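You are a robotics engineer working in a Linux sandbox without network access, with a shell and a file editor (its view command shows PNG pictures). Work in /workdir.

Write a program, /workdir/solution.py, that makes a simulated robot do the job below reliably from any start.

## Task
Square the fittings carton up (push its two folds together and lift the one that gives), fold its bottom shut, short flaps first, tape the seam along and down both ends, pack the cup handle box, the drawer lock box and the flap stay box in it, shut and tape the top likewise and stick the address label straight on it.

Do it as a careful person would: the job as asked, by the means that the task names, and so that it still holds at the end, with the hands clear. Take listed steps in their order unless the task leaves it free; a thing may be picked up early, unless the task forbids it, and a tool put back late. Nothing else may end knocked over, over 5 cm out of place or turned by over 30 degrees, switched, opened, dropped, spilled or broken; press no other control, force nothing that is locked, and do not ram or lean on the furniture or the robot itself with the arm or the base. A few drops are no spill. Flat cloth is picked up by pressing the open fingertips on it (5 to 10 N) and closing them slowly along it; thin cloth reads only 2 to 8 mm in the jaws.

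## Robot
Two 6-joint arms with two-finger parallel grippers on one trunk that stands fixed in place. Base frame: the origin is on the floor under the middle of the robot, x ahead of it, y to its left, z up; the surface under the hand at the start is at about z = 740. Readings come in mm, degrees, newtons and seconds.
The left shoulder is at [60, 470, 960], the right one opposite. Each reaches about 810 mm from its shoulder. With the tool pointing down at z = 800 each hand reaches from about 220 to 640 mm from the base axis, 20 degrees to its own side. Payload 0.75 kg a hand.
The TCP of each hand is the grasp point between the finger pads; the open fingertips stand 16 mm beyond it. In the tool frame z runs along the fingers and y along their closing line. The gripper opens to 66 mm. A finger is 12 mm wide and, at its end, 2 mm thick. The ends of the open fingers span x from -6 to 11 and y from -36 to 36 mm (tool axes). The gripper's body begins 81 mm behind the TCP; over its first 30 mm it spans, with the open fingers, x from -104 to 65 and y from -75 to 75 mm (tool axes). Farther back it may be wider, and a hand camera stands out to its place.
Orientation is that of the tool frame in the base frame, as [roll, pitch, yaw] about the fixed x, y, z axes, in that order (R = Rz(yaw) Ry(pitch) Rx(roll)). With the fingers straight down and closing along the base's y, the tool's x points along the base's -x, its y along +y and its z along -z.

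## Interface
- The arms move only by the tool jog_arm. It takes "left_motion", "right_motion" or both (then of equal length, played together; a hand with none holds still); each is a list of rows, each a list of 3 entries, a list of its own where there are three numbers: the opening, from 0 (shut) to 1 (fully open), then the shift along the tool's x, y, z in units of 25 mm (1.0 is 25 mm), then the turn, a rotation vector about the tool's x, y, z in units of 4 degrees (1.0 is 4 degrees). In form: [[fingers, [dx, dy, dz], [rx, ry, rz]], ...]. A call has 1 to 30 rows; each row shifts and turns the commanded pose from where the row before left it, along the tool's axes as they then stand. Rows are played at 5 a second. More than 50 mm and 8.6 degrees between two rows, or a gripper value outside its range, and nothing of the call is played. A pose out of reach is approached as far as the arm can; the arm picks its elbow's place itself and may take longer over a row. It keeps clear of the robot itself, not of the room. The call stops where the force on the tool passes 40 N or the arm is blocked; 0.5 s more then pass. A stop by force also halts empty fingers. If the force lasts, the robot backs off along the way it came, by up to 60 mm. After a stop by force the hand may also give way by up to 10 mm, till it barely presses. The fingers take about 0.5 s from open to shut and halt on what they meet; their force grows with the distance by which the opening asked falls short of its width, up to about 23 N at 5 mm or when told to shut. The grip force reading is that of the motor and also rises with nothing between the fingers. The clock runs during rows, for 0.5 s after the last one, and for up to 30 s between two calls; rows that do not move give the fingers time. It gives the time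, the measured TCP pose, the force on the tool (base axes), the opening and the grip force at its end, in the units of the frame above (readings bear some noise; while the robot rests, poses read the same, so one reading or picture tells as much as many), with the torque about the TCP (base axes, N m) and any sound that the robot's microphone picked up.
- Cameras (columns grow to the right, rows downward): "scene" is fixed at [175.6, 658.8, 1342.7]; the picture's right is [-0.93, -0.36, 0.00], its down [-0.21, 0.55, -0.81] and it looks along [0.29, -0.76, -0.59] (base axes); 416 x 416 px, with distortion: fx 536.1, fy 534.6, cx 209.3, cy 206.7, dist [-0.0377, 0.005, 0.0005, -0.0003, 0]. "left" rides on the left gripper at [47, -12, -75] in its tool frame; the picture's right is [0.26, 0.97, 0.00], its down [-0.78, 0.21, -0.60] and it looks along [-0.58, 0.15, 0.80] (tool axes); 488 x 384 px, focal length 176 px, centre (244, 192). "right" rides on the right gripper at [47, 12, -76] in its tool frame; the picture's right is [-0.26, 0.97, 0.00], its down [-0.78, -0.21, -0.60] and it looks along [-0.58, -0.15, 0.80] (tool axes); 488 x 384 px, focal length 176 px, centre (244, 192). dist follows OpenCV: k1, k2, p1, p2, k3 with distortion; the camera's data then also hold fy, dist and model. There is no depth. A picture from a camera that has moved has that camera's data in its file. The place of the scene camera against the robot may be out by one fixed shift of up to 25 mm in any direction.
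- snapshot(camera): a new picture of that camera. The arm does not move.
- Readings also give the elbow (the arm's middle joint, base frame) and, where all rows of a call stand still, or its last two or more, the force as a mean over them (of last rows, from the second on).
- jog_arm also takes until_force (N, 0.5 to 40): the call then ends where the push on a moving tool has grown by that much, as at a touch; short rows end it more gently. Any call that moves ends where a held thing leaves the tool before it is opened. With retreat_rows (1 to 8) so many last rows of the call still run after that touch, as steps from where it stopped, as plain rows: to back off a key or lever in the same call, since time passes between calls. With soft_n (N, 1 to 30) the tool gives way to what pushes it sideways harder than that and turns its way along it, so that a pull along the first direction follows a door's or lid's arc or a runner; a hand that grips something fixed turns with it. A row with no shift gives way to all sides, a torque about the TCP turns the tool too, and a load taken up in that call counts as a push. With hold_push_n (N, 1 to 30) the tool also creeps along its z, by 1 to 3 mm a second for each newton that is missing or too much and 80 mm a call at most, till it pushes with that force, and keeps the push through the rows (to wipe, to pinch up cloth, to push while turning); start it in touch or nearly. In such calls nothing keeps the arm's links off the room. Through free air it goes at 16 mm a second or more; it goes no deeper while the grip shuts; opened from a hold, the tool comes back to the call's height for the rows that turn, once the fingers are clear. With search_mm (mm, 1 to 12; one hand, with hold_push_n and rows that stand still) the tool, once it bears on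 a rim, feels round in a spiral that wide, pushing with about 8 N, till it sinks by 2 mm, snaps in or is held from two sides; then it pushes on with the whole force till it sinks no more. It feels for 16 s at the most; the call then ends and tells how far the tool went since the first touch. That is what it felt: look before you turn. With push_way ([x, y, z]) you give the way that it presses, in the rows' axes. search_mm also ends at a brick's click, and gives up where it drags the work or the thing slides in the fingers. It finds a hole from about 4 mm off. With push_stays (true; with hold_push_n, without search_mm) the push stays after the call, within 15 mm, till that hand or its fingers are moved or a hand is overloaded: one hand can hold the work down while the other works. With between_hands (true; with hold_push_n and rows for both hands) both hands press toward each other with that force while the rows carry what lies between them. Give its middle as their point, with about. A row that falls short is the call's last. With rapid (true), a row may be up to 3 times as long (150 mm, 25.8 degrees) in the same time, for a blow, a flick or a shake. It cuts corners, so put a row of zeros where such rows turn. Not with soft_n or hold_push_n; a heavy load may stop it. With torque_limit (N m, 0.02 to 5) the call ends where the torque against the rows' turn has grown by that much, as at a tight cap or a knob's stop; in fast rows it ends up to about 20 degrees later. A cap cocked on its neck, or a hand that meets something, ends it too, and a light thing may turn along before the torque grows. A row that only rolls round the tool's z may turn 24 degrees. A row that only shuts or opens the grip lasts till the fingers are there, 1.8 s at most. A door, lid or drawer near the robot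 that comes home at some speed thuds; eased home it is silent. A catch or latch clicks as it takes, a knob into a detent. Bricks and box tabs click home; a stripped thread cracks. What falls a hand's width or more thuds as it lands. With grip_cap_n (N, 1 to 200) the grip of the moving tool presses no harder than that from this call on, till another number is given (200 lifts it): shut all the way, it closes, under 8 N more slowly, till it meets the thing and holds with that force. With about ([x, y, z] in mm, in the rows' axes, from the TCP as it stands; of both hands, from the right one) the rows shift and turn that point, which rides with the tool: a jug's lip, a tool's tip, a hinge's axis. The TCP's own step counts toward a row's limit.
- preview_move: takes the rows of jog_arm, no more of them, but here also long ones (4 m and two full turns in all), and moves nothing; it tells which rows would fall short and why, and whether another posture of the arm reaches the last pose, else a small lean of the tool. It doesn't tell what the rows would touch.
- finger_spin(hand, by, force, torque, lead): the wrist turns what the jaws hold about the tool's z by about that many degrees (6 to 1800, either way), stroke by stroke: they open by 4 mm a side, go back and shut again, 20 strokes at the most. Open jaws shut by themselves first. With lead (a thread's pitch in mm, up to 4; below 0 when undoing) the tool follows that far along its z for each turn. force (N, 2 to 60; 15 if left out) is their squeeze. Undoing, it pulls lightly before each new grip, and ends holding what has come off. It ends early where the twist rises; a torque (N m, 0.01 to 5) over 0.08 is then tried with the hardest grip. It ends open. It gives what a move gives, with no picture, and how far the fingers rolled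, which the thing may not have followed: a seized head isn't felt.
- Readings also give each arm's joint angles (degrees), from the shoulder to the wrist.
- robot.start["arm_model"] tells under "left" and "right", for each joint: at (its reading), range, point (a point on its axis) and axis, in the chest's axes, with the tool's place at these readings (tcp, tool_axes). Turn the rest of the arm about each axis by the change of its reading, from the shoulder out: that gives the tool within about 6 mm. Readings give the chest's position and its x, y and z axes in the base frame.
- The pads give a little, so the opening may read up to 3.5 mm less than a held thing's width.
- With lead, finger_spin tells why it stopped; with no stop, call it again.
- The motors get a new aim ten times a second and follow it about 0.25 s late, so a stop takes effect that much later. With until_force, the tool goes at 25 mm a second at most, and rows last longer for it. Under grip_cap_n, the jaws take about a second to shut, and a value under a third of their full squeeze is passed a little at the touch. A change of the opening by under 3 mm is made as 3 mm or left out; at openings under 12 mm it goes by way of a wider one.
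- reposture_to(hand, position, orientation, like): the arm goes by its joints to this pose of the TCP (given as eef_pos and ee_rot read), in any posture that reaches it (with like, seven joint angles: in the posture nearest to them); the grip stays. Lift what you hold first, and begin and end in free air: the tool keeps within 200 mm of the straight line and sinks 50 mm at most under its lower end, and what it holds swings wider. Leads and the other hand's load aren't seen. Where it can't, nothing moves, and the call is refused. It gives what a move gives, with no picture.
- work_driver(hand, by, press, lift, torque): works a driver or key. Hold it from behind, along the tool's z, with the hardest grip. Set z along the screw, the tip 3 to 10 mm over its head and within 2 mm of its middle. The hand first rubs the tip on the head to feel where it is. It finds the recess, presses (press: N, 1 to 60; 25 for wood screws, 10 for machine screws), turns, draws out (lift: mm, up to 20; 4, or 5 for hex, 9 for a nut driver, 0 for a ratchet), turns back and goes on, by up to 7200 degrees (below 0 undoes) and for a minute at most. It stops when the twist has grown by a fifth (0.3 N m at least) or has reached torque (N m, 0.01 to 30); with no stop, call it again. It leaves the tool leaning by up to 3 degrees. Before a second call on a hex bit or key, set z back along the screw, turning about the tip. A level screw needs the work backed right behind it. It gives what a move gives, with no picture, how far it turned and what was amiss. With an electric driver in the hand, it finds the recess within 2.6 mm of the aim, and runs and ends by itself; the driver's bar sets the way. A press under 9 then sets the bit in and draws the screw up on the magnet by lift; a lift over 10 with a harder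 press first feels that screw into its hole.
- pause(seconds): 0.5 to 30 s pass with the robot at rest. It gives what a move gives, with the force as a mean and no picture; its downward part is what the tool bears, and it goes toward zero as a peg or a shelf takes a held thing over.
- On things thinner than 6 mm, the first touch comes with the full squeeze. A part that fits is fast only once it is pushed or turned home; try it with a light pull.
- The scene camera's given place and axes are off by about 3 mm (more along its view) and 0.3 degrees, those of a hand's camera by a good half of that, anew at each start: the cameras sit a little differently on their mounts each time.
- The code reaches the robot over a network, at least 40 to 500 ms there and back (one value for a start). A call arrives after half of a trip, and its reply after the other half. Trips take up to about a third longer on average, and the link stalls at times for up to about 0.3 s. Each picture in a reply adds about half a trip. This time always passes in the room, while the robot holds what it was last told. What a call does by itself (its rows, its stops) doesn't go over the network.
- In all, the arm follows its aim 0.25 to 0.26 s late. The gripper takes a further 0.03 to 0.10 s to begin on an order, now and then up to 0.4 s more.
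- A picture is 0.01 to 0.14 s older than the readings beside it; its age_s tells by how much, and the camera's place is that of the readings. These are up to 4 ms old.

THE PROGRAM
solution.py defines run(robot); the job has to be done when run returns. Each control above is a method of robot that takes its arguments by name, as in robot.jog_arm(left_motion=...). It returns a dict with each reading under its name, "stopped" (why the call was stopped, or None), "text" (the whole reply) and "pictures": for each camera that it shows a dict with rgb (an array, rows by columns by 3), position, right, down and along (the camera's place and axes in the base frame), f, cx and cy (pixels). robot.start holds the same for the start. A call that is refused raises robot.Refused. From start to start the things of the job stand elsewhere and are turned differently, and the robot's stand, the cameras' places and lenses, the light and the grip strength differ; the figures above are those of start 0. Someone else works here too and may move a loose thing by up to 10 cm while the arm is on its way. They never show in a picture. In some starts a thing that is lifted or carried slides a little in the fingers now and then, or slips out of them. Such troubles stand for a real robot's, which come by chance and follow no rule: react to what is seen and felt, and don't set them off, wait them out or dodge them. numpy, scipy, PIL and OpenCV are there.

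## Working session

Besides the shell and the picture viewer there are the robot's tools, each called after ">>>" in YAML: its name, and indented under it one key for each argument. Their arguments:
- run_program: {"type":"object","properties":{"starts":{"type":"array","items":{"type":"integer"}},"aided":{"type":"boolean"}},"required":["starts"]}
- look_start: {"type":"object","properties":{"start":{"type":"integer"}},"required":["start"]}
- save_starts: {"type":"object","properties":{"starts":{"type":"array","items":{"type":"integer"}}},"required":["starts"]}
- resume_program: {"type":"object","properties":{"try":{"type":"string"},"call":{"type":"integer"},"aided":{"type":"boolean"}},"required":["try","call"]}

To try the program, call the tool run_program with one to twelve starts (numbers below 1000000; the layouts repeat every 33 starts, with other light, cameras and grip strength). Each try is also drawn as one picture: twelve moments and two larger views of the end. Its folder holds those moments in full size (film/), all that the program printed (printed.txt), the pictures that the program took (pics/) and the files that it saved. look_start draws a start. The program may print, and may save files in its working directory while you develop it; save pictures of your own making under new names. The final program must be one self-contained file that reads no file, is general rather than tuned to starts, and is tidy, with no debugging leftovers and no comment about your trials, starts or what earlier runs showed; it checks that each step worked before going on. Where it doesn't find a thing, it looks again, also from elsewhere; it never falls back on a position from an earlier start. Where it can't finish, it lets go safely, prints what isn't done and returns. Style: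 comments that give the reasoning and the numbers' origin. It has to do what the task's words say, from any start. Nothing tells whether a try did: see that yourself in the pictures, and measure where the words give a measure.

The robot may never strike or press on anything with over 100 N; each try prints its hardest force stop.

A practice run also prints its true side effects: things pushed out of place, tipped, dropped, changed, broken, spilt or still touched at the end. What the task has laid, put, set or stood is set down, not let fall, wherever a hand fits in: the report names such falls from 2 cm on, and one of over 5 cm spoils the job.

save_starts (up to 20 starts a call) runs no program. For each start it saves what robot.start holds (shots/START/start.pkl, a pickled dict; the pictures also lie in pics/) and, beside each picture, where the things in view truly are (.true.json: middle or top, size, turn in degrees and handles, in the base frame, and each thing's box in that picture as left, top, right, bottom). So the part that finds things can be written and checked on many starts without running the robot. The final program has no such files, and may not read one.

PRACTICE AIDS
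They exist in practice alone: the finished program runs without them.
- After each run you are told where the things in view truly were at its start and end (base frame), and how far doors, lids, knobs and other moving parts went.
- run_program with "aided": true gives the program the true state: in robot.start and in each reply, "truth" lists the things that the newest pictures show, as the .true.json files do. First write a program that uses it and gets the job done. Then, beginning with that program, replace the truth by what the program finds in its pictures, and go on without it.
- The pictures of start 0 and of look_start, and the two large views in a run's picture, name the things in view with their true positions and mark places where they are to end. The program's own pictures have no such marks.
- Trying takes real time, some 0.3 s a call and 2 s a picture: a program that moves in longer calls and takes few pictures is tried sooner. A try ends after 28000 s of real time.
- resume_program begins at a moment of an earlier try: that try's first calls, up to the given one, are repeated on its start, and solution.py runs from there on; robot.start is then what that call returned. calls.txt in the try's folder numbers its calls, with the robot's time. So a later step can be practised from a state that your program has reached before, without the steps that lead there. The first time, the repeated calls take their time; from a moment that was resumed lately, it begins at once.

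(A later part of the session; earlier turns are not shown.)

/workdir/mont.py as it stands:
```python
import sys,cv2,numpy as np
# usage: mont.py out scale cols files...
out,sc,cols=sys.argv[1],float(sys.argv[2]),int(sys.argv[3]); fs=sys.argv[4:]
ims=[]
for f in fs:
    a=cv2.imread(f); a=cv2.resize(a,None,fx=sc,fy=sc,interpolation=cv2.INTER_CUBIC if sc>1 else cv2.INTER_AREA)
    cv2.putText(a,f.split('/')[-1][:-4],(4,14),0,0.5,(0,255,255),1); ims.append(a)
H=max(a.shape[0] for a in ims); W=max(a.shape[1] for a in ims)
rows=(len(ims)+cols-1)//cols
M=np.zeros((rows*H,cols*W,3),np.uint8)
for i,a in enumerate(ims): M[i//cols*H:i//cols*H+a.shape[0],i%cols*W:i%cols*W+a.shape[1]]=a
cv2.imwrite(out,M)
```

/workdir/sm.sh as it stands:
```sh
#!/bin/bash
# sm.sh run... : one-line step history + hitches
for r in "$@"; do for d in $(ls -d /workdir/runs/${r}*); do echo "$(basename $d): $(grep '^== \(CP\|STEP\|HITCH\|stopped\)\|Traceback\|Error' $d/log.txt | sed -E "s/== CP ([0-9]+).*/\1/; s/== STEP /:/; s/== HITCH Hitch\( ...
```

>>> run_program:
  starts: [151,152,153,154,155,156]
  aided: true

```text
start 151: the program ran to its end; ended at 1098 s after 603 calls; force stops 0; side effects: none; picture: runs/088_start151/film.png
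truly, at the start (base frame, mm): cup handle box middle [286.0, 41.0, 761.0], turned 112.0 degrees; fittings carton inside top [385.0, -189.0, 818.0], turned -118.0 degrees; drawer lock box middle [401.0, 3.0, 760.0], turned -12.0 degrees; flap stay box middle [524.0, 20.0, 757.0], turned -176.0 degrees; address label middle [539.0, 165.0, 815.0], turned -118.0 degrees; fittings carton left bottom flap middle [366.0, -139.0, 748.0], turned to 0.0 degrees (shut 90.0, open 0.0); fittings carton front bottom flap middle [346.0, -168.0, 742.0], turned to 0.0 degrees (shut 90.0, open 0.0); fittings carton left wall middle [441.0, -179.0, 748.0], turned to 2.0 degrees (shut 90.0, open 0.0); fittings carton back bottom flap middle [275.0, -300.0, 751.0], turned to 0.0 degrees (shut 90.0, open 0.0); fittings carton back wall middle [353.0, -342.0, 751.0], turned to 178.0 degrees (shut 90.0, open 0.0); fittings carton left top flap middle [516.0, -220.0, 748.0], turned to 0.0 degrees (shut 90.0, open 0.0); fittings carton front top flap middle [503.0, -252.0, 742.0], turned to 0.0 degrees (shut 90.0, open 0.0); fittings carton right bottom flap middle [262.0, -332.0, 744.0], turned to -0.0 degrees (shut 90.0, open 0.0); fittings carton back top flap middle [431.0, -384.0, 751.0], turned to 0.0 degrees (shut 90.0, open 0.0); label feeder middle [562.0, 153.0, 777.0], turned -118.0 degrees; leaflet middle [726.0, -219.0, 873.0], turned -87.0 degrees
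truly, at the end (base frame, mm): fittings carton middle [413.0, -66.0, 792.0], turned -39.0 degrees; address label middle [381.0, -92.0, 845.0], turned -128.0 degrees; fittings carton back top flap middle [341.0, -156.0, 843.0], turned to 90.0 degrees (shut 90.0, open 0.0); red tape gun middle [508.0, -568.0, 769.0], turned 14.0 degrees; fittings carton right top flap middle [423.0, -172.0, 839.0], turned to 90.0 degrees (shut 90.0, open 0.0); fittings carton back wall middle [317.0, -185.0, 792.0], turned to 90.2 degrees (shut 90.0, open 0.0); fittings carton right wall middle [452.0, -196.0, 792.0], turned to 89.8 degrees (shut 90.0, open 0.0); label feeder middle [562.0, 153.0, 777.0], turned -118.0 degrees; fittings carton front top flap middle [389.0, -95.0, 843.0], turned to 90.3 degrees (shut 90.0, open 0.0); fittings carton left top flap middle [308.0, -79.0, 839.0], turned to 90.0 degrees (shut 90.0, open 0.0)
truly, parts that move: fittings carton left bottom flap turns from 90 (shut) to 0 (open) degrees: 0 at the start, 0 to 159.2 on the way, 89.7 at the end; fittings carton front bottom flap turns from 90 (shut) to 0 (open) degrees: 0 at the start, -0.8 to 90.3 on the way, 90 at the end; fittings carton left wall turns from 90 (shut) to 0 (open) degrees: 2 at the start, 2 to 135 on the way, 89.8 at the end; fittings carton back bottom flap turns from 90 (shut) to 0 (open) degrees: 0 at the start, -0.5 to 90.3 on the way, 90 at the end; fittings carton back wall turns from 90 (shut) to 0 (open) degrees: 178 at the start, 45 to 178 on the way, 90.2 at the end; fittings carton left top flap turns from 90 (shut) to 0 (open) degrees: 0 at the start, 0 to 160.1 on the way, 90 at the end; fittings carton front top flap turns from 90 (shut) to 0 (open) degrees: 0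 at the start, 0 to 90.3 on the way, 90.3 at the end; fittings carton right bottom flap turns from 90 (shut) to 0 (open) degrees: -0 at the start, -0 to 159.2 on the way, 89.7 at the end
pack: the thing has left the fingers

start 152: the program ran to its end; ended at 1052 s after 597 calls; force stops 0; side effects: none; picture: runs/088_start152/film.png
truly, at the start (base frame, mm): cup handle box middle [374.0, 92.0, 761.0], turned 55.0 degrees; fittings carton inside top [458.0, -166.0, 818.0], turned -96.0 degrees; drawer lock box middle [340.0, -79.0, 760.0], turned 1.0 degrees; flap stay box middle [566.0, 229.0, 757.0], turned -92.0 degrees; address label middle [508.0, 92.0, 815.0], turned -87.0 degrees; fittings carton left bottom flap middle [422.0, -127.0, 748.0], turned to 0.0 degrees (shut 90.0, open 0.0); fittings carton front bottom flap middle [414.0, -161.0, 742.0], turned to 0.0 degrees (shut 90.0, open 0.0); fittings carton back bottom flap middle [398.0, -310.0, 751.0], turned to 0.0 degrees (shut 90.0, open 0.0); fittings carton left wall middle [506.0, -136.0, 748.0], turned to 2.0 degrees (shut 90.0, open 0.0); fittings carton right bottom flap middle [398.0, -346.0, 744.0], turned to -0.0 degrees (shut 90.0, open 0.0); fittings carton back wall middle [486.0, -320.0, 751.0], turned to 178.0 degrees (shut 90.0, open 0.0); label feeder middle [534.0, 94.0, 777.0], turned -87.0 degrees; fittings carton right wall middle [482.0, -355.0, 744.0], turned to 2.0 degrees (shut 90.0, open 0.0); fittings carton left top flap middle [591.0, -146.0, 748.0], turned to 0.0 degrees (shut 90.0, open 0.0); fittings carton front top flap middle [591.0, -181.0, 742.0], turned to 0.0 degrees (shut 90.0, open 0.0); fittings carton back top flap middle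 [574.0, -330.0, 751.0], turned to 0.0 degrees (shut 90.0, open 0.0)
truly, at the end (base frame, mm): fittings carton middle [312.0, -190.0, 792.0], turned 138.0 degrees; address label middle [382.0, -103.0, 846.0], turned -131.0 degrees; red tape gun middle [498.0, -527.0, 769.0], turned 13.0 degrees; fittings carton front top flap middle [337.0, -162.0, 843.0], turned to 90.4 degrees (shut 90.0, open 0.0); fittings carton left top flap middle [417.0, -182.0, 838.0], turned to 91.6 degrees (shut 90.0, open 0.0); fittings carton left wall middle [446.0, -207.0, 792.0], turned to 89.6 degrees (shut 90.0, open 0.0); fittings carton back top flap middle [388.0, -104.0, 843.0], turned to 90.4 degrees (shut 90.0, open 0.0); label feeder middle [534.0, 94.0, 777.0], turned -87.0 degrees; fittings carton right top flap middle [308.0, -83.0, 837.0], turned to 92.6 degrees (shut 90.0, open 0.0); fittings carton right wall middle [279.0, -58.0, 792.0], turned to 89.6 degrees (shut 90.0, open 0.0)
truly, parts that move: fittings carton left bottom flap turns from 90 (shut) to 0 (open) degrees: 0 at the start, 0 to 159.4 on the way, 89.7 at the end; fittings carton front bottom flap turns from 90 (shut) to 0 (open) degrees: 0 at the start, -0.4 to 90.4 on the way, 90 at the end; fittings carton back bottom flap turns from 90 (shut) to 0 (open) degrees: 0 at the start, 0 to 90.4 on the way, 90 at the end; fittings carton left wall turns from 90 (shut) to 0 (open) degrees: 2 at the start, 2 to 135 on the way, 89.6 at the end; fittings carton right bottom flap turns from 90 (shut) to 0 (open) degrees: -0 at the start, -0 to 162.7 on the way, 89.7 at the end; fittings carton back wall turns from 90 (shut) to 0 (open) degrees: 178 at the start, 45 to 178 on the way, 90.4 at the end;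 fittings carton right wall turns from 90 (shut) to 0 (open) degrees: 2 at the start, 2 to 135 on the way, 89.6 at the end; fittings carton left top flap turns from 90 (shut) to 0 (open) degrees: 0 at the start, 0 to 160.9 on the way, 91.6 at the end
pack: the drawer lock box isn't in the jaws

start 153: the program ran to its end; ended at 1290 s after 697 calls; force stops 0; side effects: none; picture: runs/088_start153/film.png
truly, at the start (base frame, mm): fittings carton middle [460.0, -251.0, 742.0], turned -87.0 degrees; cup handle box middle [518.0, -74.0, 761.0], turned 162.0 degrees; fittings carton inside top [416.0, -253.0, 818.0], turned -87.0 degrees; drawer lock box middle [328.0, 165.0, 760.0], turned 32.0 degrees; flap stay box middle [279.0, -36.0, 757.0], turned 8.0 degrees; address label middle [515.0, 50.0, 815.0], turned -87.0 degrees; fittings carton left bottom flap middle [374.0, -220.0, 748.0], turned to 0.0 degrees (shut 90.0, open 0.0); fittings carton front bottom flap middle [372.0, -255.0, 742.0], turned to 0.0 degrees (shut 90.0, open 0.0); fittings carton left wall middle [459.0, -216.0, 748.0], turned to 2.0 degrees (shut 90.0, open 0.0); fittings carton back bottom flap middle [380.0, -405.0, 751.0], turned to 0.0 degrees (shut 90.0, open 0.0); label feeder middle [541.0, 51.0, 777.0], turned -87.0 degrees; fittings carton back wall middle [469.0, -400.0, 751.0], turned to 178.0 degrees (shut 90.0, open 0.0); fittings carton right bottom flap middle [386.0, -440.0, 744.0], turned to -0.0 degrees (shut 90.0, open 0.0); fittings carton left top flap middle [543.0, -211.0, 748.0], turned to 0.0 degrees (shut 90.0, open 0.0); fittings carton front top flap middle [549.0, -246.0, 742.0], turned to 0.0 degrees (shut 90.0, open 0.0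); fittings carton right wall middle [471.0, -436.0, 744.0], turned to 2.0 degrees (shut 90.0, open 0.0)
truly, at the end (base frame, mm): fittings carton middle [404.0, -70.0, 792.0], turned -40.0 degrees; address label middle [376.0, -98.0, 845.0], turned -129.0 degrees; fittings carton back top flap middle [333.0, -161.0, 843.0], turned to 90.0 degrees (shut 90.0, open 0.0); fittings carton right top flap middle [413.0, -178.0, 839.0], turned to 89.9 degrees (shut 90.0, open 0.0); red tape gun middle [463.0, -606.0, 769.0], turned 10.0 degrees; fittings carton back wall middle [309.0, -190.0, 792.0], turned to 91.3 degrees (shut 90.0, open 0.0); fittings carton right wall middle [443.0, -201.0, 792.0], turned to 88.7 degrees (shut 90.0, open 0.0); fittings carton front top flap middle [380.0, -99.0, 843.0], turned to 90.2 degrees (shut 90.0, open 0.0); fittings carton left top flap middle [300.0, -83.0, 839.0], turned to 89.9 degrees (shut 90.0, open 0.0); label feeder middle [541.0, 51.0, 777.0], turned -87.0 degrees
truly, parts that move: fittings carton left bottom flap turns from 90 (shut) to 0 (open) degrees: 0 at the start, 0 to 158.5 on the way, 89.7 at the end; fittings carton front bottom flap turns from 90 (shut) to 0 (open) degrees: 0 at the start, -1.5 to 90.4 on the way, 90 at the end; fittings carton left wall turns from 90 (shut) to 0 (open) degrees: 2 at the start, 2 to 135 on the way, 88.7 at the end; fittings carton back bottom flap turns from 90 (shut) to 0 (open) degrees: 0 at the start, -1.6 to 90.4 on the way, 90 at the end; fittings carton back wall turns from 90 (shut) to 0 (open) degrees: 178 at the start, 45 to 178 on the way, 91.3 at the end; fittings carton right bottom flap turns from 90 (shut) to 0 (open) degrees: -0 at the start, -0 to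 159.8 on the way, 89.7 at the end; fittings carton left top flap turns from 90 (shut) to 0 (open) degrees: 0 at the start, 0 to 160.5 on the way, 89.9 at the end; fittings carton front top flap turns from 90 (shut) to 0 (open) degrees: 0 at the start, 0 to 90.3 on the way, 90.2 at the end
pack: the carton has been moved
pack: the carton has been moved
pack: the carton has been moved
pack: the carton has been moved

start 154: the program ran to its end; ended at 1158 s after 560 calls; force stops 0; side effects: none; picture: runs/088_start154/film.png
truly, at the start (base frame, mm): fittings carton middle [368.0, -184.0, 742.0], turned -86.0 degrees; cup handle box middle [527.0, 257.0, 761.0], turned 59.0 degrees; fittings carton inside top [323.0, -187.0, 818.0], turned -86.0 degrees; drawer lock box middle [317.0, 35.0, 760.0], turned 43.0 degrees; flap stay box middle [353.0, 280.0, 757.0], turned 11.0 degrees; address label middle [460.0, 52.0, 815.0], turned -91.0 degrees; label feeder middle [486.0, 52.0, 777.0], turned -91.0 degrees; fittings carton left bottom flap middle [281.0, -156.0, 748.0], turned to 0.0 degrees (shut 90.0, open 0.0); fittings carton left wall middle [365.0, -149.0, 748.0], turned to 2.0 degrees (shut 90.0, open 0.0); fittings carton front bottom flap middle [279.0, -191.0, 742.0], turned to 0.0 degrees (shut 90.0, open 0.0); fittings carton left top flap middle [450.0, -142.0, 748.0], turned to 0.0 degrees (shut 90.0, open 0.0); fittings carton front top flap middle [457.0, -177.0, 742.0], turned to 0.0 degrees (shut 90.0, open 0.0); fittings carton back wall middle [380.0, -333.0, 751.0], turned to 178.0 degrees (shut 90.0, open 0.0); fittings carton back bottom flap middle [291.0, -340.0, 751.0], turned to 0.0 degrees (shut 90.0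, open 0.0); fittings carton back top flap middle [468.0, -327.0, 751.0], turned to 0.0 degrees (shut 90.0, open 0.0)
truly, at the end (base frame, mm): fittings carton middle [410.0, -71.0, 792.0], turned -39.0 degrees; cup handle box middle [363.0, -128.0, 805.0], turned 51.0 degrees; address label middle [460.0, 52.0, 815.0], turned -91.0 degrees; red tape gun middle [520.0, -618.0, 789.0], turned 18.0 degrees; fittings carton right top flap middle [419.0, -179.0, 837.0], turned to 92.5 degrees (shut 90.0, open 0.0); fittings carton back top flap middle [331.0, -170.0, 870.0], turned to 45.4 degrees (shut 90.0, open 0.0); fittings carton right wall middle [449.0, -202.0, 792.0], turned to 89.2 degrees (shut 90.0, open 0.0); label feeder middle [486.0, 52.0, 777.0], turned -91.0 degrees; fittings carton back wall middle [314.0, -191.0, 792.0], turned to 90.8 degrees (shut 90.0, open 0.0); fittings carton front top flap middle [393.0, -93.0, 869.0], turned to 47.1 degrees (shut 90.0, open 0.0)
truly, parts that move: fittings carton left bottom flap turns from 90 (shut) to 0 (open) degrees: 0 at the start, 0 to 163.5 on the way, 89.7 at the end; fittings carton left wall turns from 90 (shut) to 0 (open) degrees: 2 at the start, 2 to 135 on the way, 89.2 at the end; fittings carton front bottom flap turns from 90 (shut) to 0 (open) degrees: 0 at the start, -1.5 to 90.5 on the way, 90 at the end; fittings carton left top flap turns from 90 (shut) to 0 (open) degrees: 0 at the start, 0 to 163.2 on the way, 93.1 at the end; fittings carton front top flap turns from 90 (shut) to 0 (open) degrees: 0 at the start, 0 to 90.5 on the way, 47.1 at the end; fittings carton back wall turns from 90 (shut) to 0 (open) degrees: 178 at the start, 45 to 178 on the way, 90.8 at the end;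 fittings carton back bottom flap turns from 90 (shut) to 0 (open) degrees: 0 at the start, -1.5 to 90.5 on the way, 90 at the end; fittings carton back top flap turns from 90 (shut) to 0 (open) degrees: 0 at the start, -2.5 to 88.7 on the way, 45.4 at the end
park: the drawer lock box has been moved
tape: the thing has left the fingers
tape: the thing has left the fingers
tape: the tape gun isn't to be seen
tape: the tape gun isn't to be seen

start 155: the program ran to its end; ended at 194 s after 104 calls; force stops 0; side effects: none; picture: runs/088_start155/film.png
truly, at the start (base frame, mm): fittings carton middle [341.0, -246.0, 742.0], turned -68.0 degrees; cup handle box middle [330.0, 29.0, 761.0], turned 111.0 degrees; fittings carton inside top [300.0, -263.0, 818.0], turned -68.0 degrees; drawer lock box middle [354.0, 205.0, 760.0], turned 135.0 degrees; flap stay box middle [526.0, -57.0, 757.0], turned -97.0 degrees; address label middle [466.0, 106.0, 815.0], turned -79.0 degrees; label feeder middle [491.0, 111.0, 777.0], turned -79.0 degrees; fittings carton back top flap middle [481.0, -351.0, 751.0], turned to 0.0 degrees (shut 90.0, open 0.0); fittings carton back wall middle [398.0, -385.0, 751.0], turned to 178.0 degrees (shut 90.0, open 0.0); fittings carton front top flap middle [424.0, -212.0, 742.0], turned to 0.0 degrees (shut 90.0, open 0.0); fittings carton back bottom flap middle [316.0, -418.0, 751.0], turned to 0.0 degrees (shut 90.0, open 0.0); leaflet middle [701.0, -351.0, 873.0], turned -101.0 degrees; fittings carton left top flap middle [407.0, -181.0, 748.0], turned to 0.0 degrees (shut 90.0, open 0.0); fittings carton left wall middle [328.0, -213.0, 748.0], turned to 2.0 degrees (shut 90.0, open 0.0); fittings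 carton front bottom flap middle [259.0, -280.0, 742.0], turned to 0.0 degrees (shut 90.0, open 0.0); fittings carton left bottom flap middle [250.0, -246.0, 748.0], turned to 0.0 degrees (shut 90.0, open 0.0)
truly, at the end (base frame, mm): fittings carton middle [341.0, -246.0, 742.0], turned -68.0 degrees; cup handle box middle [330.0, 29.0, 761.0], turned 111.0 degrees; fittings carton inside top [300.0, -263.0, 818.0], turned -68.0 degrees; drawer lock box middle [354.0, 205.0, 760.0], turned 135.0 degrees; flap stay box middle [526.0, -57.0, 757.0], turned -97.0 degrees; address label middle [466.0, 106.0, 815.0], turned -79.0 degrees; fittings carton back bottom flap middle [316.0, -418.0, 751.0], turned to 0.0 degrees (shut 90.0, open 0.0); fittings carton back wall middle [398.0, -385.0, 751.0], turned to 178.0 degrees (shut 90.0, open 0.0); red tape gun middle [386.0, -602.0, 769.0], turned 2.0 degrees; fittings carton back top flap middle [481.0, -351.0, 751.0], turned to 0.0 degrees (shut 90.0, open 0.0); fittings carton front bottom flap middle [259.0, -280.0, 742.0], turned to 0.0 degrees (shut 90.0, open 0.0); fittings carton left bottom flap middle [250.0, -246.0, 748.0], turned to 0.0 degrees (shut 90.0, open 0.0); fittings carton left wall middle [328.0, -213.0, 748.0], turned to 2.0 degrees (shut 90.0, open 0.0); fittings carton front top flap middle [424.0, -212.0, 742.0], turned to 0.0 degrees (shut 90.0, open 0.0); label feeder middle [491.0, 111.0, 777.0], turned -79.0 degrees; fittings carton left top flap middle [407.0, -181.0, 748.0], turned to 0.0 degrees (shut 90.0, open 0.0)
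truly, parts that move: fittings carton back top flap turns from 90 (shut) to 0 (open) degrees: 0 at the start, 0 to 0 on the way, 0 at the end; fittings carton back wall turns from 90 (shut) to 0 (open) degrees: 178 at the start, 178 to 178 on the way, 178 at the end; fittings carton front top flap turns from 90 (shut) to 0 (open) degrees: 0 at the start, 0 to 0 on the way, 0 at the end; fittings carton back bottom flap turns from 90 (shut) to 0 (open) degrees: 0 at the start, 0 to 0 on the way, 0 at the end; fittings carton left top flap turns from 90 (shut) to 0 (open) degrees: 0 at the start, 0 to 0 on the way, 0 at the end; fittings carton left wall turns from 90 (shut) to 0 (open) degrees: 2 at the start, 2 to 2 on the way, 2 at the end; fittings carton front bottom flap turns from 90 (shut) to 0 (open) degrees: 0 at the start, 0 to 0 on the way, 0 at the end; fittings carton left bottom flap turns from 90 (shut) to 0 (open) degrees: 0 at the start, 0 to 0 on the way, 0 at the end
survey: the tape gun isn't to be seen
survey: the tape gun isn't to be seen
survey: the tape gun isn't to be seen
survey: the tape gun isn't to be seen

start 156: the program ran to its end; ended at 1071 s after 543 calls; force stops 0; side effects: none; picture: runs/088_start156/film.png
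truly, at the start (base frame, mm): fittings carton middle [243.0, -168.0, 742.0], turned -76.0 degrees; cup handle box middle [293.0, 301.0, 761.0], turned -135.0 degrees; fittings carton inside top [200.0, -179.0, 818.0], turned -76.0 degrees; drawer lock box middle [265.0, 155.0, 760.0], turned 146.0 degrees; flap stay box middle [395.0, 104.0, 757.0], turned -84.0 degrees; address label middle [508.0, 144.0, 815.0], turned -95.0 degrees; fittings carton left top flap middle [317.0, -114.0, 748.0], turned to 0.0 degrees (shut 90.0, open 0.0); fittings carton front top flap middle [329.0, -147.0, 742.0], turned to 0.0 degrees (shut 90.0, open 0.0); fittings carton left wall middle [234.0, -134.0, 748.0], turned to 2.0 degrees (shut 90.0, open 0.0); fittings carton back top flap middle [365.0, -292.0, 751.0], turned to 0.0 degrees (shut 90.0, open 0.0); fittings carton back wall middle [279.0, -314.0, 751.0], turned to 178.0 degrees (shut 90.0, open 0.0); fittings carton left bottom flap middle [152.0, -155.0, 748.0], turned to 0.0 degrees (shut 90.0, open 0.0); fittings carton front bottom flap middle [157.0, -190.0, 742.0], turned to 0.0 degrees (shut 90.0, open 0.0); fittings carton right top flap middle [370.0, -328.0, 744.0], turned to -0.0 degrees (shut 90.0, open 0.0); fittings carton right wall middle [287.0, -348.0, 744.0], turned to 2.0 degrees (shut 90.0, open 0.0); fittings carton back bottom flap middle [193.0, -335.0, 751.0], turned to 0.0 degrees (shut 90.0, open 0.0)
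truly, at the end (base frame, mm): fittings carton middle [412.0, -71.0, 792.0], turned -41.0 degrees; address label middle [376.0, -96.0, 845.0], turned -130.0 degrees; red tape gun middle [461.0, -527.0, 769.0], turned 14.0 degrees; fittings carton back top flap middle [337.0, -159.0, 843.0], turned to 90.1 degrees (shut 90.0, open 0.0); fittings carton right top flap middle [418.0, -178.0, 838.0], turned to 91.4 degrees (shut 90.0, open 0.0); fittings carton back wall middle [312.0, -188.0, 792.0], turned to 90.2 degrees (shut 90.0, open 0.0); fittings carton right wall middle [447.0, -203.0, 792.0], turned to 89.8 degrees (shut 90.0, open 0.0); label feeder middle [534.0, 141.0, 777.0], turned -95.0 degrees; fittings carton front top flap middle [388.0, -100.0, 843.0], turned to 90.4 degrees (shut 90.0, open 0.0); fittings carton left top flap middle [307.0, -81.0, 838.0], turned to 92.0 degrees (shut 90.0, open 0.0); fittings carton left wall middle [278.0, -56.0, 792.0], turned to 89.7 degrees (shut 90.0, open 0.0)
truly, parts that move: fittings carton left top flap turns from 90 (shut) to 0 (open) degrees: 0 at the start, 0 to 163.3 on the way, 92 at the end; fittings carton front top flap turns from 90 (shut) to 0 (open) degrees: 0 at the start, 0 to 90.4 on the way, 90.4 at the end; fittings carton left wall turns from 90 (shut) to 0 (open) degrees: 2 at the start, 2 to 135 on the way, 89.7 at the end; fittings carton back top flap turns from 90 (shut) to 0 (open) degrees: 0 at the start, -3.5 to 90.5 on the way, 90.1 at the end; fittings carton back wall turns from 90 (shut) to 0 (open) degrees: 178 at the start, 45 to 178 on the way, 90.2 at the end; fittings carton left bottom flap turns from 90 (shut) to 0 (open) degrees: 0 at the start, 0 to 161.5 on the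 way, 89.7 at the end; fittings carton front bottom flap turns from 90 (shut) to 0 (open) degrees: 0 at the start, -1.2 to 90.3 on the way, 90 at the end; fittings carton right top flap turns from 90 (shut) to 0 (open) degrees: -0 at the start, -1.1 to 161.9 on the way, 91.4 at the end
park: the flap stay box isn't to be seen
```

```bash
cd /workdir; cat > lz.sh <<'E'
#!/bin/bash
# lz.sh run : terse log on stdout
d=$(ls -d /workdir/runs/${1}* | sort | tail -1); sed 's/  */ /g; s/\[ /[/g; s/\. / /g; s/\.\]/]/g; s/ o66//g; s/ t[0-9]* / /' $d/log.txt | sed -E "s/ (back|front|left|right)[BT]=(90|89|-?[0-9])\b//g; s/ (left|right)W=[0-9]+//g; s/np.float64//g"
E
chmod +x lz.sh; ./sm.sh 088_start152 088_start153 088_start154| cut -c1-520; ./lz.sh 088_start152 | grep find_carton | cut -c1-90 | sed -n 1,12p;  echo 153; ./lz.sh 088_start153 | grep -B1 HITCH | grep still; echo 154; ./lz.sh 088_start154 | grep "find_gun\|HITCH\|STOP\|find_grasp" | tail -22 | cut -c1-130; echo 155; ./lz.sh 088_start155 | grep find_gun;
```

```text
088_start152: 67:square 82:square 95:square 121:roll 139:short 157:long 169:long 186:tape 236:roll 249:roll 260:roll 272:roll 284:pack 296:pack 325:pack 331:pack  !!"the drawer lock box isn't in the jaws"  354:pack 380:pack 386:pack 416:pack 422:short 432:long 444:long 459:long 476:tape 533:label 576:None 
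088_start153: 83:square 100:square 114:square 142:roll 159:short 177:long 189:long 206:tape 269:roll 282:roll 293:roll 308:roll 320:pack 335:pack 359:pack 365:pack 394:pack 400:pack  !!'the carton has been moved'  427:pack  !!'the carton has been moved'  455:pack  !!'the carton has been moved'  483:pack  !!'the carton has been moved'  511:pack 541:pack 547:short 556:long 568:long 585:tape 638:label 679:None 
088_start154:  !!'the drawer lock box has been moved'  65:square 81:square 97:square 123:roll 140:short 158:long 170:long 187:tape  !!'the thing has left the fingers'  244:roll 255:roll 270:roll 282:pack 297:pack 326:pack 332:pack 359:pack 365:pack 392:pack 398:short 408:long 420:long 437:tape 448:tape  !!'the thing has left the fingers'  482:tape  !!"the tape gun isn't to be seen"  537:tape  !!"the tape gun isn't to be seen"  == stopped 
 find_carton [498.3 -246.3 83.6 1.8 0 0 0 1 0 ] agree 0.99 in[458 -166 818] -96 backW=178
 find_carton [498 -248.2 83.4 2 0 0 0 1 0 ] agree 1.00 in[459 -167 818] -97 backW=178
 find_carton [366.7 -232.3 73.4 2.7 0 0 0 1 0 ] agree 0.99 in[343 -149 818] -107 backW=178
 find_carton [354.3 -229.3 89.8 2.4 0 0 0 1 0 ] agree 0.99 in[307 -153 818] -90 backW=178
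 find_carton [358 -220.5 86.4 82.3 0 0 0 1 0 ] agree 0.98 in[313 -204 818] -94 backW=99
 find_carton [363.5 -43.7 92.1 91.9 0 0 0 0 0 ] agree 0.97 in[361 -41 911] -88 backW=92
 find_carton [365.9 -44.5 92.3 91.7 88 0 0 0 0 ] agree 0.97 in[364 -44 911] -88 backW=91 r
 find_carton [359.8 -129.6 140.3 93.7 88 0 0 0 0 ] agree 0.97 in[357 -128 911] -40 backW=9
 find_carton [350.2 -128.8 140.7 93.5 88 46 46.5 0 0 ] agree 0.98 in[353 -132 911] -39 bac
 find_carton [352.1 -128.3 141.8 93.5 88 90 90 0 0 ] agree 0.96 in[354 -130 911] -38 backW
 find_carton [370.2 -147.3 108.1 93.5 88 90 90 0 0 ] agree 0.98 in[370 -149 911] -71 backW
 find_carton [360.7 -163.1 92.3 93.5 88 90 90 0 0 ] agree 0.98 in[359 -166 911] -87 backW=
153
154
 find_gun [411.5 -648.5 15.2 1 ] agree 0.94 true [422.0, -646.0, 769.0] 16.0 0
 STOP stopped in row 4 (left hand): the held thing left the tool; the commanded pose is now the measured one
 find_gun [410.2 -648.7 15.1 1 ] agree 0.94 true [422.0, -646.0, 769.0] 16.0 0
 find_grasp [39 0 -16.4] [0 -3 -0] agree 0.92 handle [479 -244 1092] true [484.0, -239.0, 1098.0] 61.0 92
 find_grasp [31.6 0 -9.6] [0 -7.8 -0 ] agree 0.95 handle [524 -272 1179] true [528.0, -271.0, 1189.0] 124.0 91
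 STOP stopped in row 20 (right hand): the held thing left the tool; the commanded pose is now the measured one
== HITCH Hitch('the thing has left the fingers')
 STOP stopped in row 4 (left hand): the held thing left the tool; the commanded pose is now the measured one
 find_gun [430.5 -698.7 30.3 1 ] agree 0.96 true [443.0, -696.0, 769.0] 31.0 0
 find_gun [431.7 -697.7 30.3 1 ] agree 0.98 true [443.0, -696.0, 769.0] 31.0 0
 find_gun [411.3 -646.9 15.1 1 ] agree 0.94 true [421.0, -645.0, 769.0] 16.0 0
 STOP stopped in row 10 (right hand): the held thing left the tool; the commanded pose is now the measured one
== HITCH Hitch('the thing has left the fingers')
 find_gun FAILED the tape gun isn't to be seen [(0.6082976011125275)]
 find_gun [316.3 -650.5 -1.5 1 ] agree 0.80 true [323.0, -649.0, 772.0] 16.0 90
 find_gun [301.7 -656.3 10.4 1 ] agree 0.83 true [323.0, -649.0, 772.0] 16.0 90
 find_gun FAILED the tape gun isn't to be seen [(0.6335866261398176)]
 find_gun FAILED the tape gun isn't to be seen [(0.7782203123362331)]
== HITCH Hitch("the tape gun isn't to be seen")
 find_gun FAILED the tape gun isn't to be seen [(0.6271493212669683)]
 find_gun FAILED the tape gun isn't to be seen [(0.7743726641751201)]
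== HITCH Hitch("the tape gun isn't to be seen")
155
 find_gun FAILED the tape gun isn't to be seen [(0.6973772031740538)]
 find_gun FAILED the tape gun isn't to be seen [(0.7479911332779163)]
 find_gun FAILED the tape gun isn't to be seen [(0.7488463756969813)]
 find_gun FAILED the tape gun isn't to be seen [(0.7488157161434145)]
```

```bash
cd /workdir; ./lz.sh 088_start154 | grep -B6 -A2 "STOP stopped in row 10 (right" | cut -c1-130;  ./lz.sh 088_start153 | grep -B3 -m1 HITCH | cut -c1-130; python3 mont.py tmp/a.png 0.62 4 $(ls runs/088_start154/my/ov_*find_gun.jpg | tail -6 | head -1) $(ls runs/088_start153/my/ov_*still_there.jpg | awk -F_ '$3>400 && $3<427') runs/088_start154/film/$(ls runs/088_start154/film | tail -1); python3 mont.py tmp/b.png 0.55 1 runs/088_start155/my/ov_020_find_gun.jpg; python3 mont.py tmp/c.png 1 1 tmp/a.png tmp/b.png
```

```text
#470 r [485 -627 861] e[-5 1 -7] F[0 0 1]
#471 r [451 -636 786] e[-4 4 -6] F[1 1 1]
#472 r [451 -636 786] e[-5 4 -6] F[0 0 1]
#473 r [451 -636 751] e[2 -1 1] F[-2 1 2]
#474 r [451 -636 751] e[3 -2 1] F[-2 1 2] o22
#475 r [504 -622 927] e[-1 2 -3] F[-5 1 -4] o22
 STOP stopped in row 10 (right hand): the held thing left the tool; the commanded pose is now the measured one
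#476 r [429 -543 973] e[0 0 0] F[0 0 0] o0
== HITCH Hitch('the thing has left the fingers')
 still_there 0.0 agree 0.95 [-10.5 -2.2 4.5]
#419 l [442 214 772] e[-3 4 1] F[0 -1 -1] o55
#420 l [442 214 757] e[-4 4 1] F[-1 1 -1] o55
== HITCH Hitch('the carton has been moved')
```

View /workdir/tmp/c.png

```text
read_image /workdir/tmp/c.png failed: ret.returncode=1, ret.stderr=b'convert: the picture is 4840x952 pixels; each side may be at most 4096\n'
```

View /workdir/tmp/b.png

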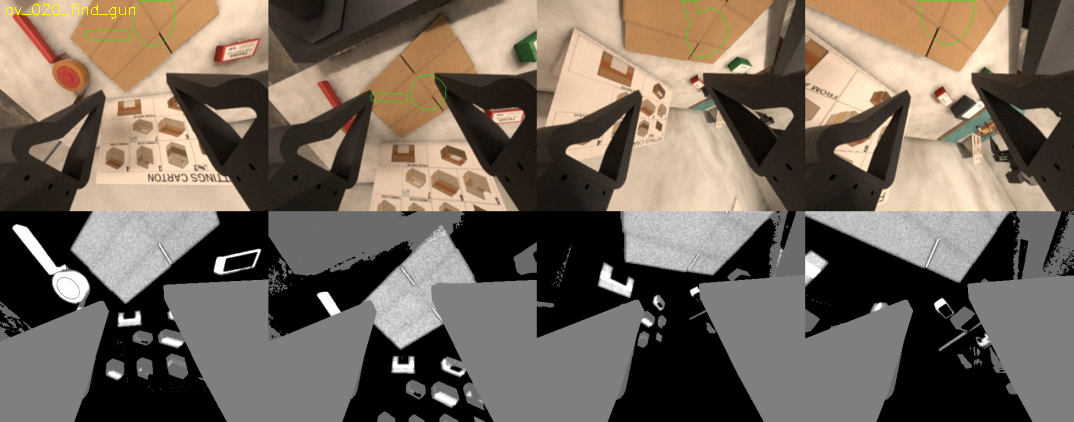

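```bash
cd /workdir; ls runs/088_start154/my | grep -v ov_ | awk -F_ '$1>482 && $1<505' | tr '\n' ' '; python3 mont.py tmp/a.png 0.7 4 $(ls runs/088_start154/my/49[0-9]_right.png | head -1) runs/088_start154/film/$(ls runs/088_start154/film | tail -1) $(ls runs/088_start153/my/ov_41*still_there.jpg)
```

```text
484_left.png 485_right.png 490_right.png 495_right.png 497_right.png 499_right.png 501_right.png 503_right.png 
```

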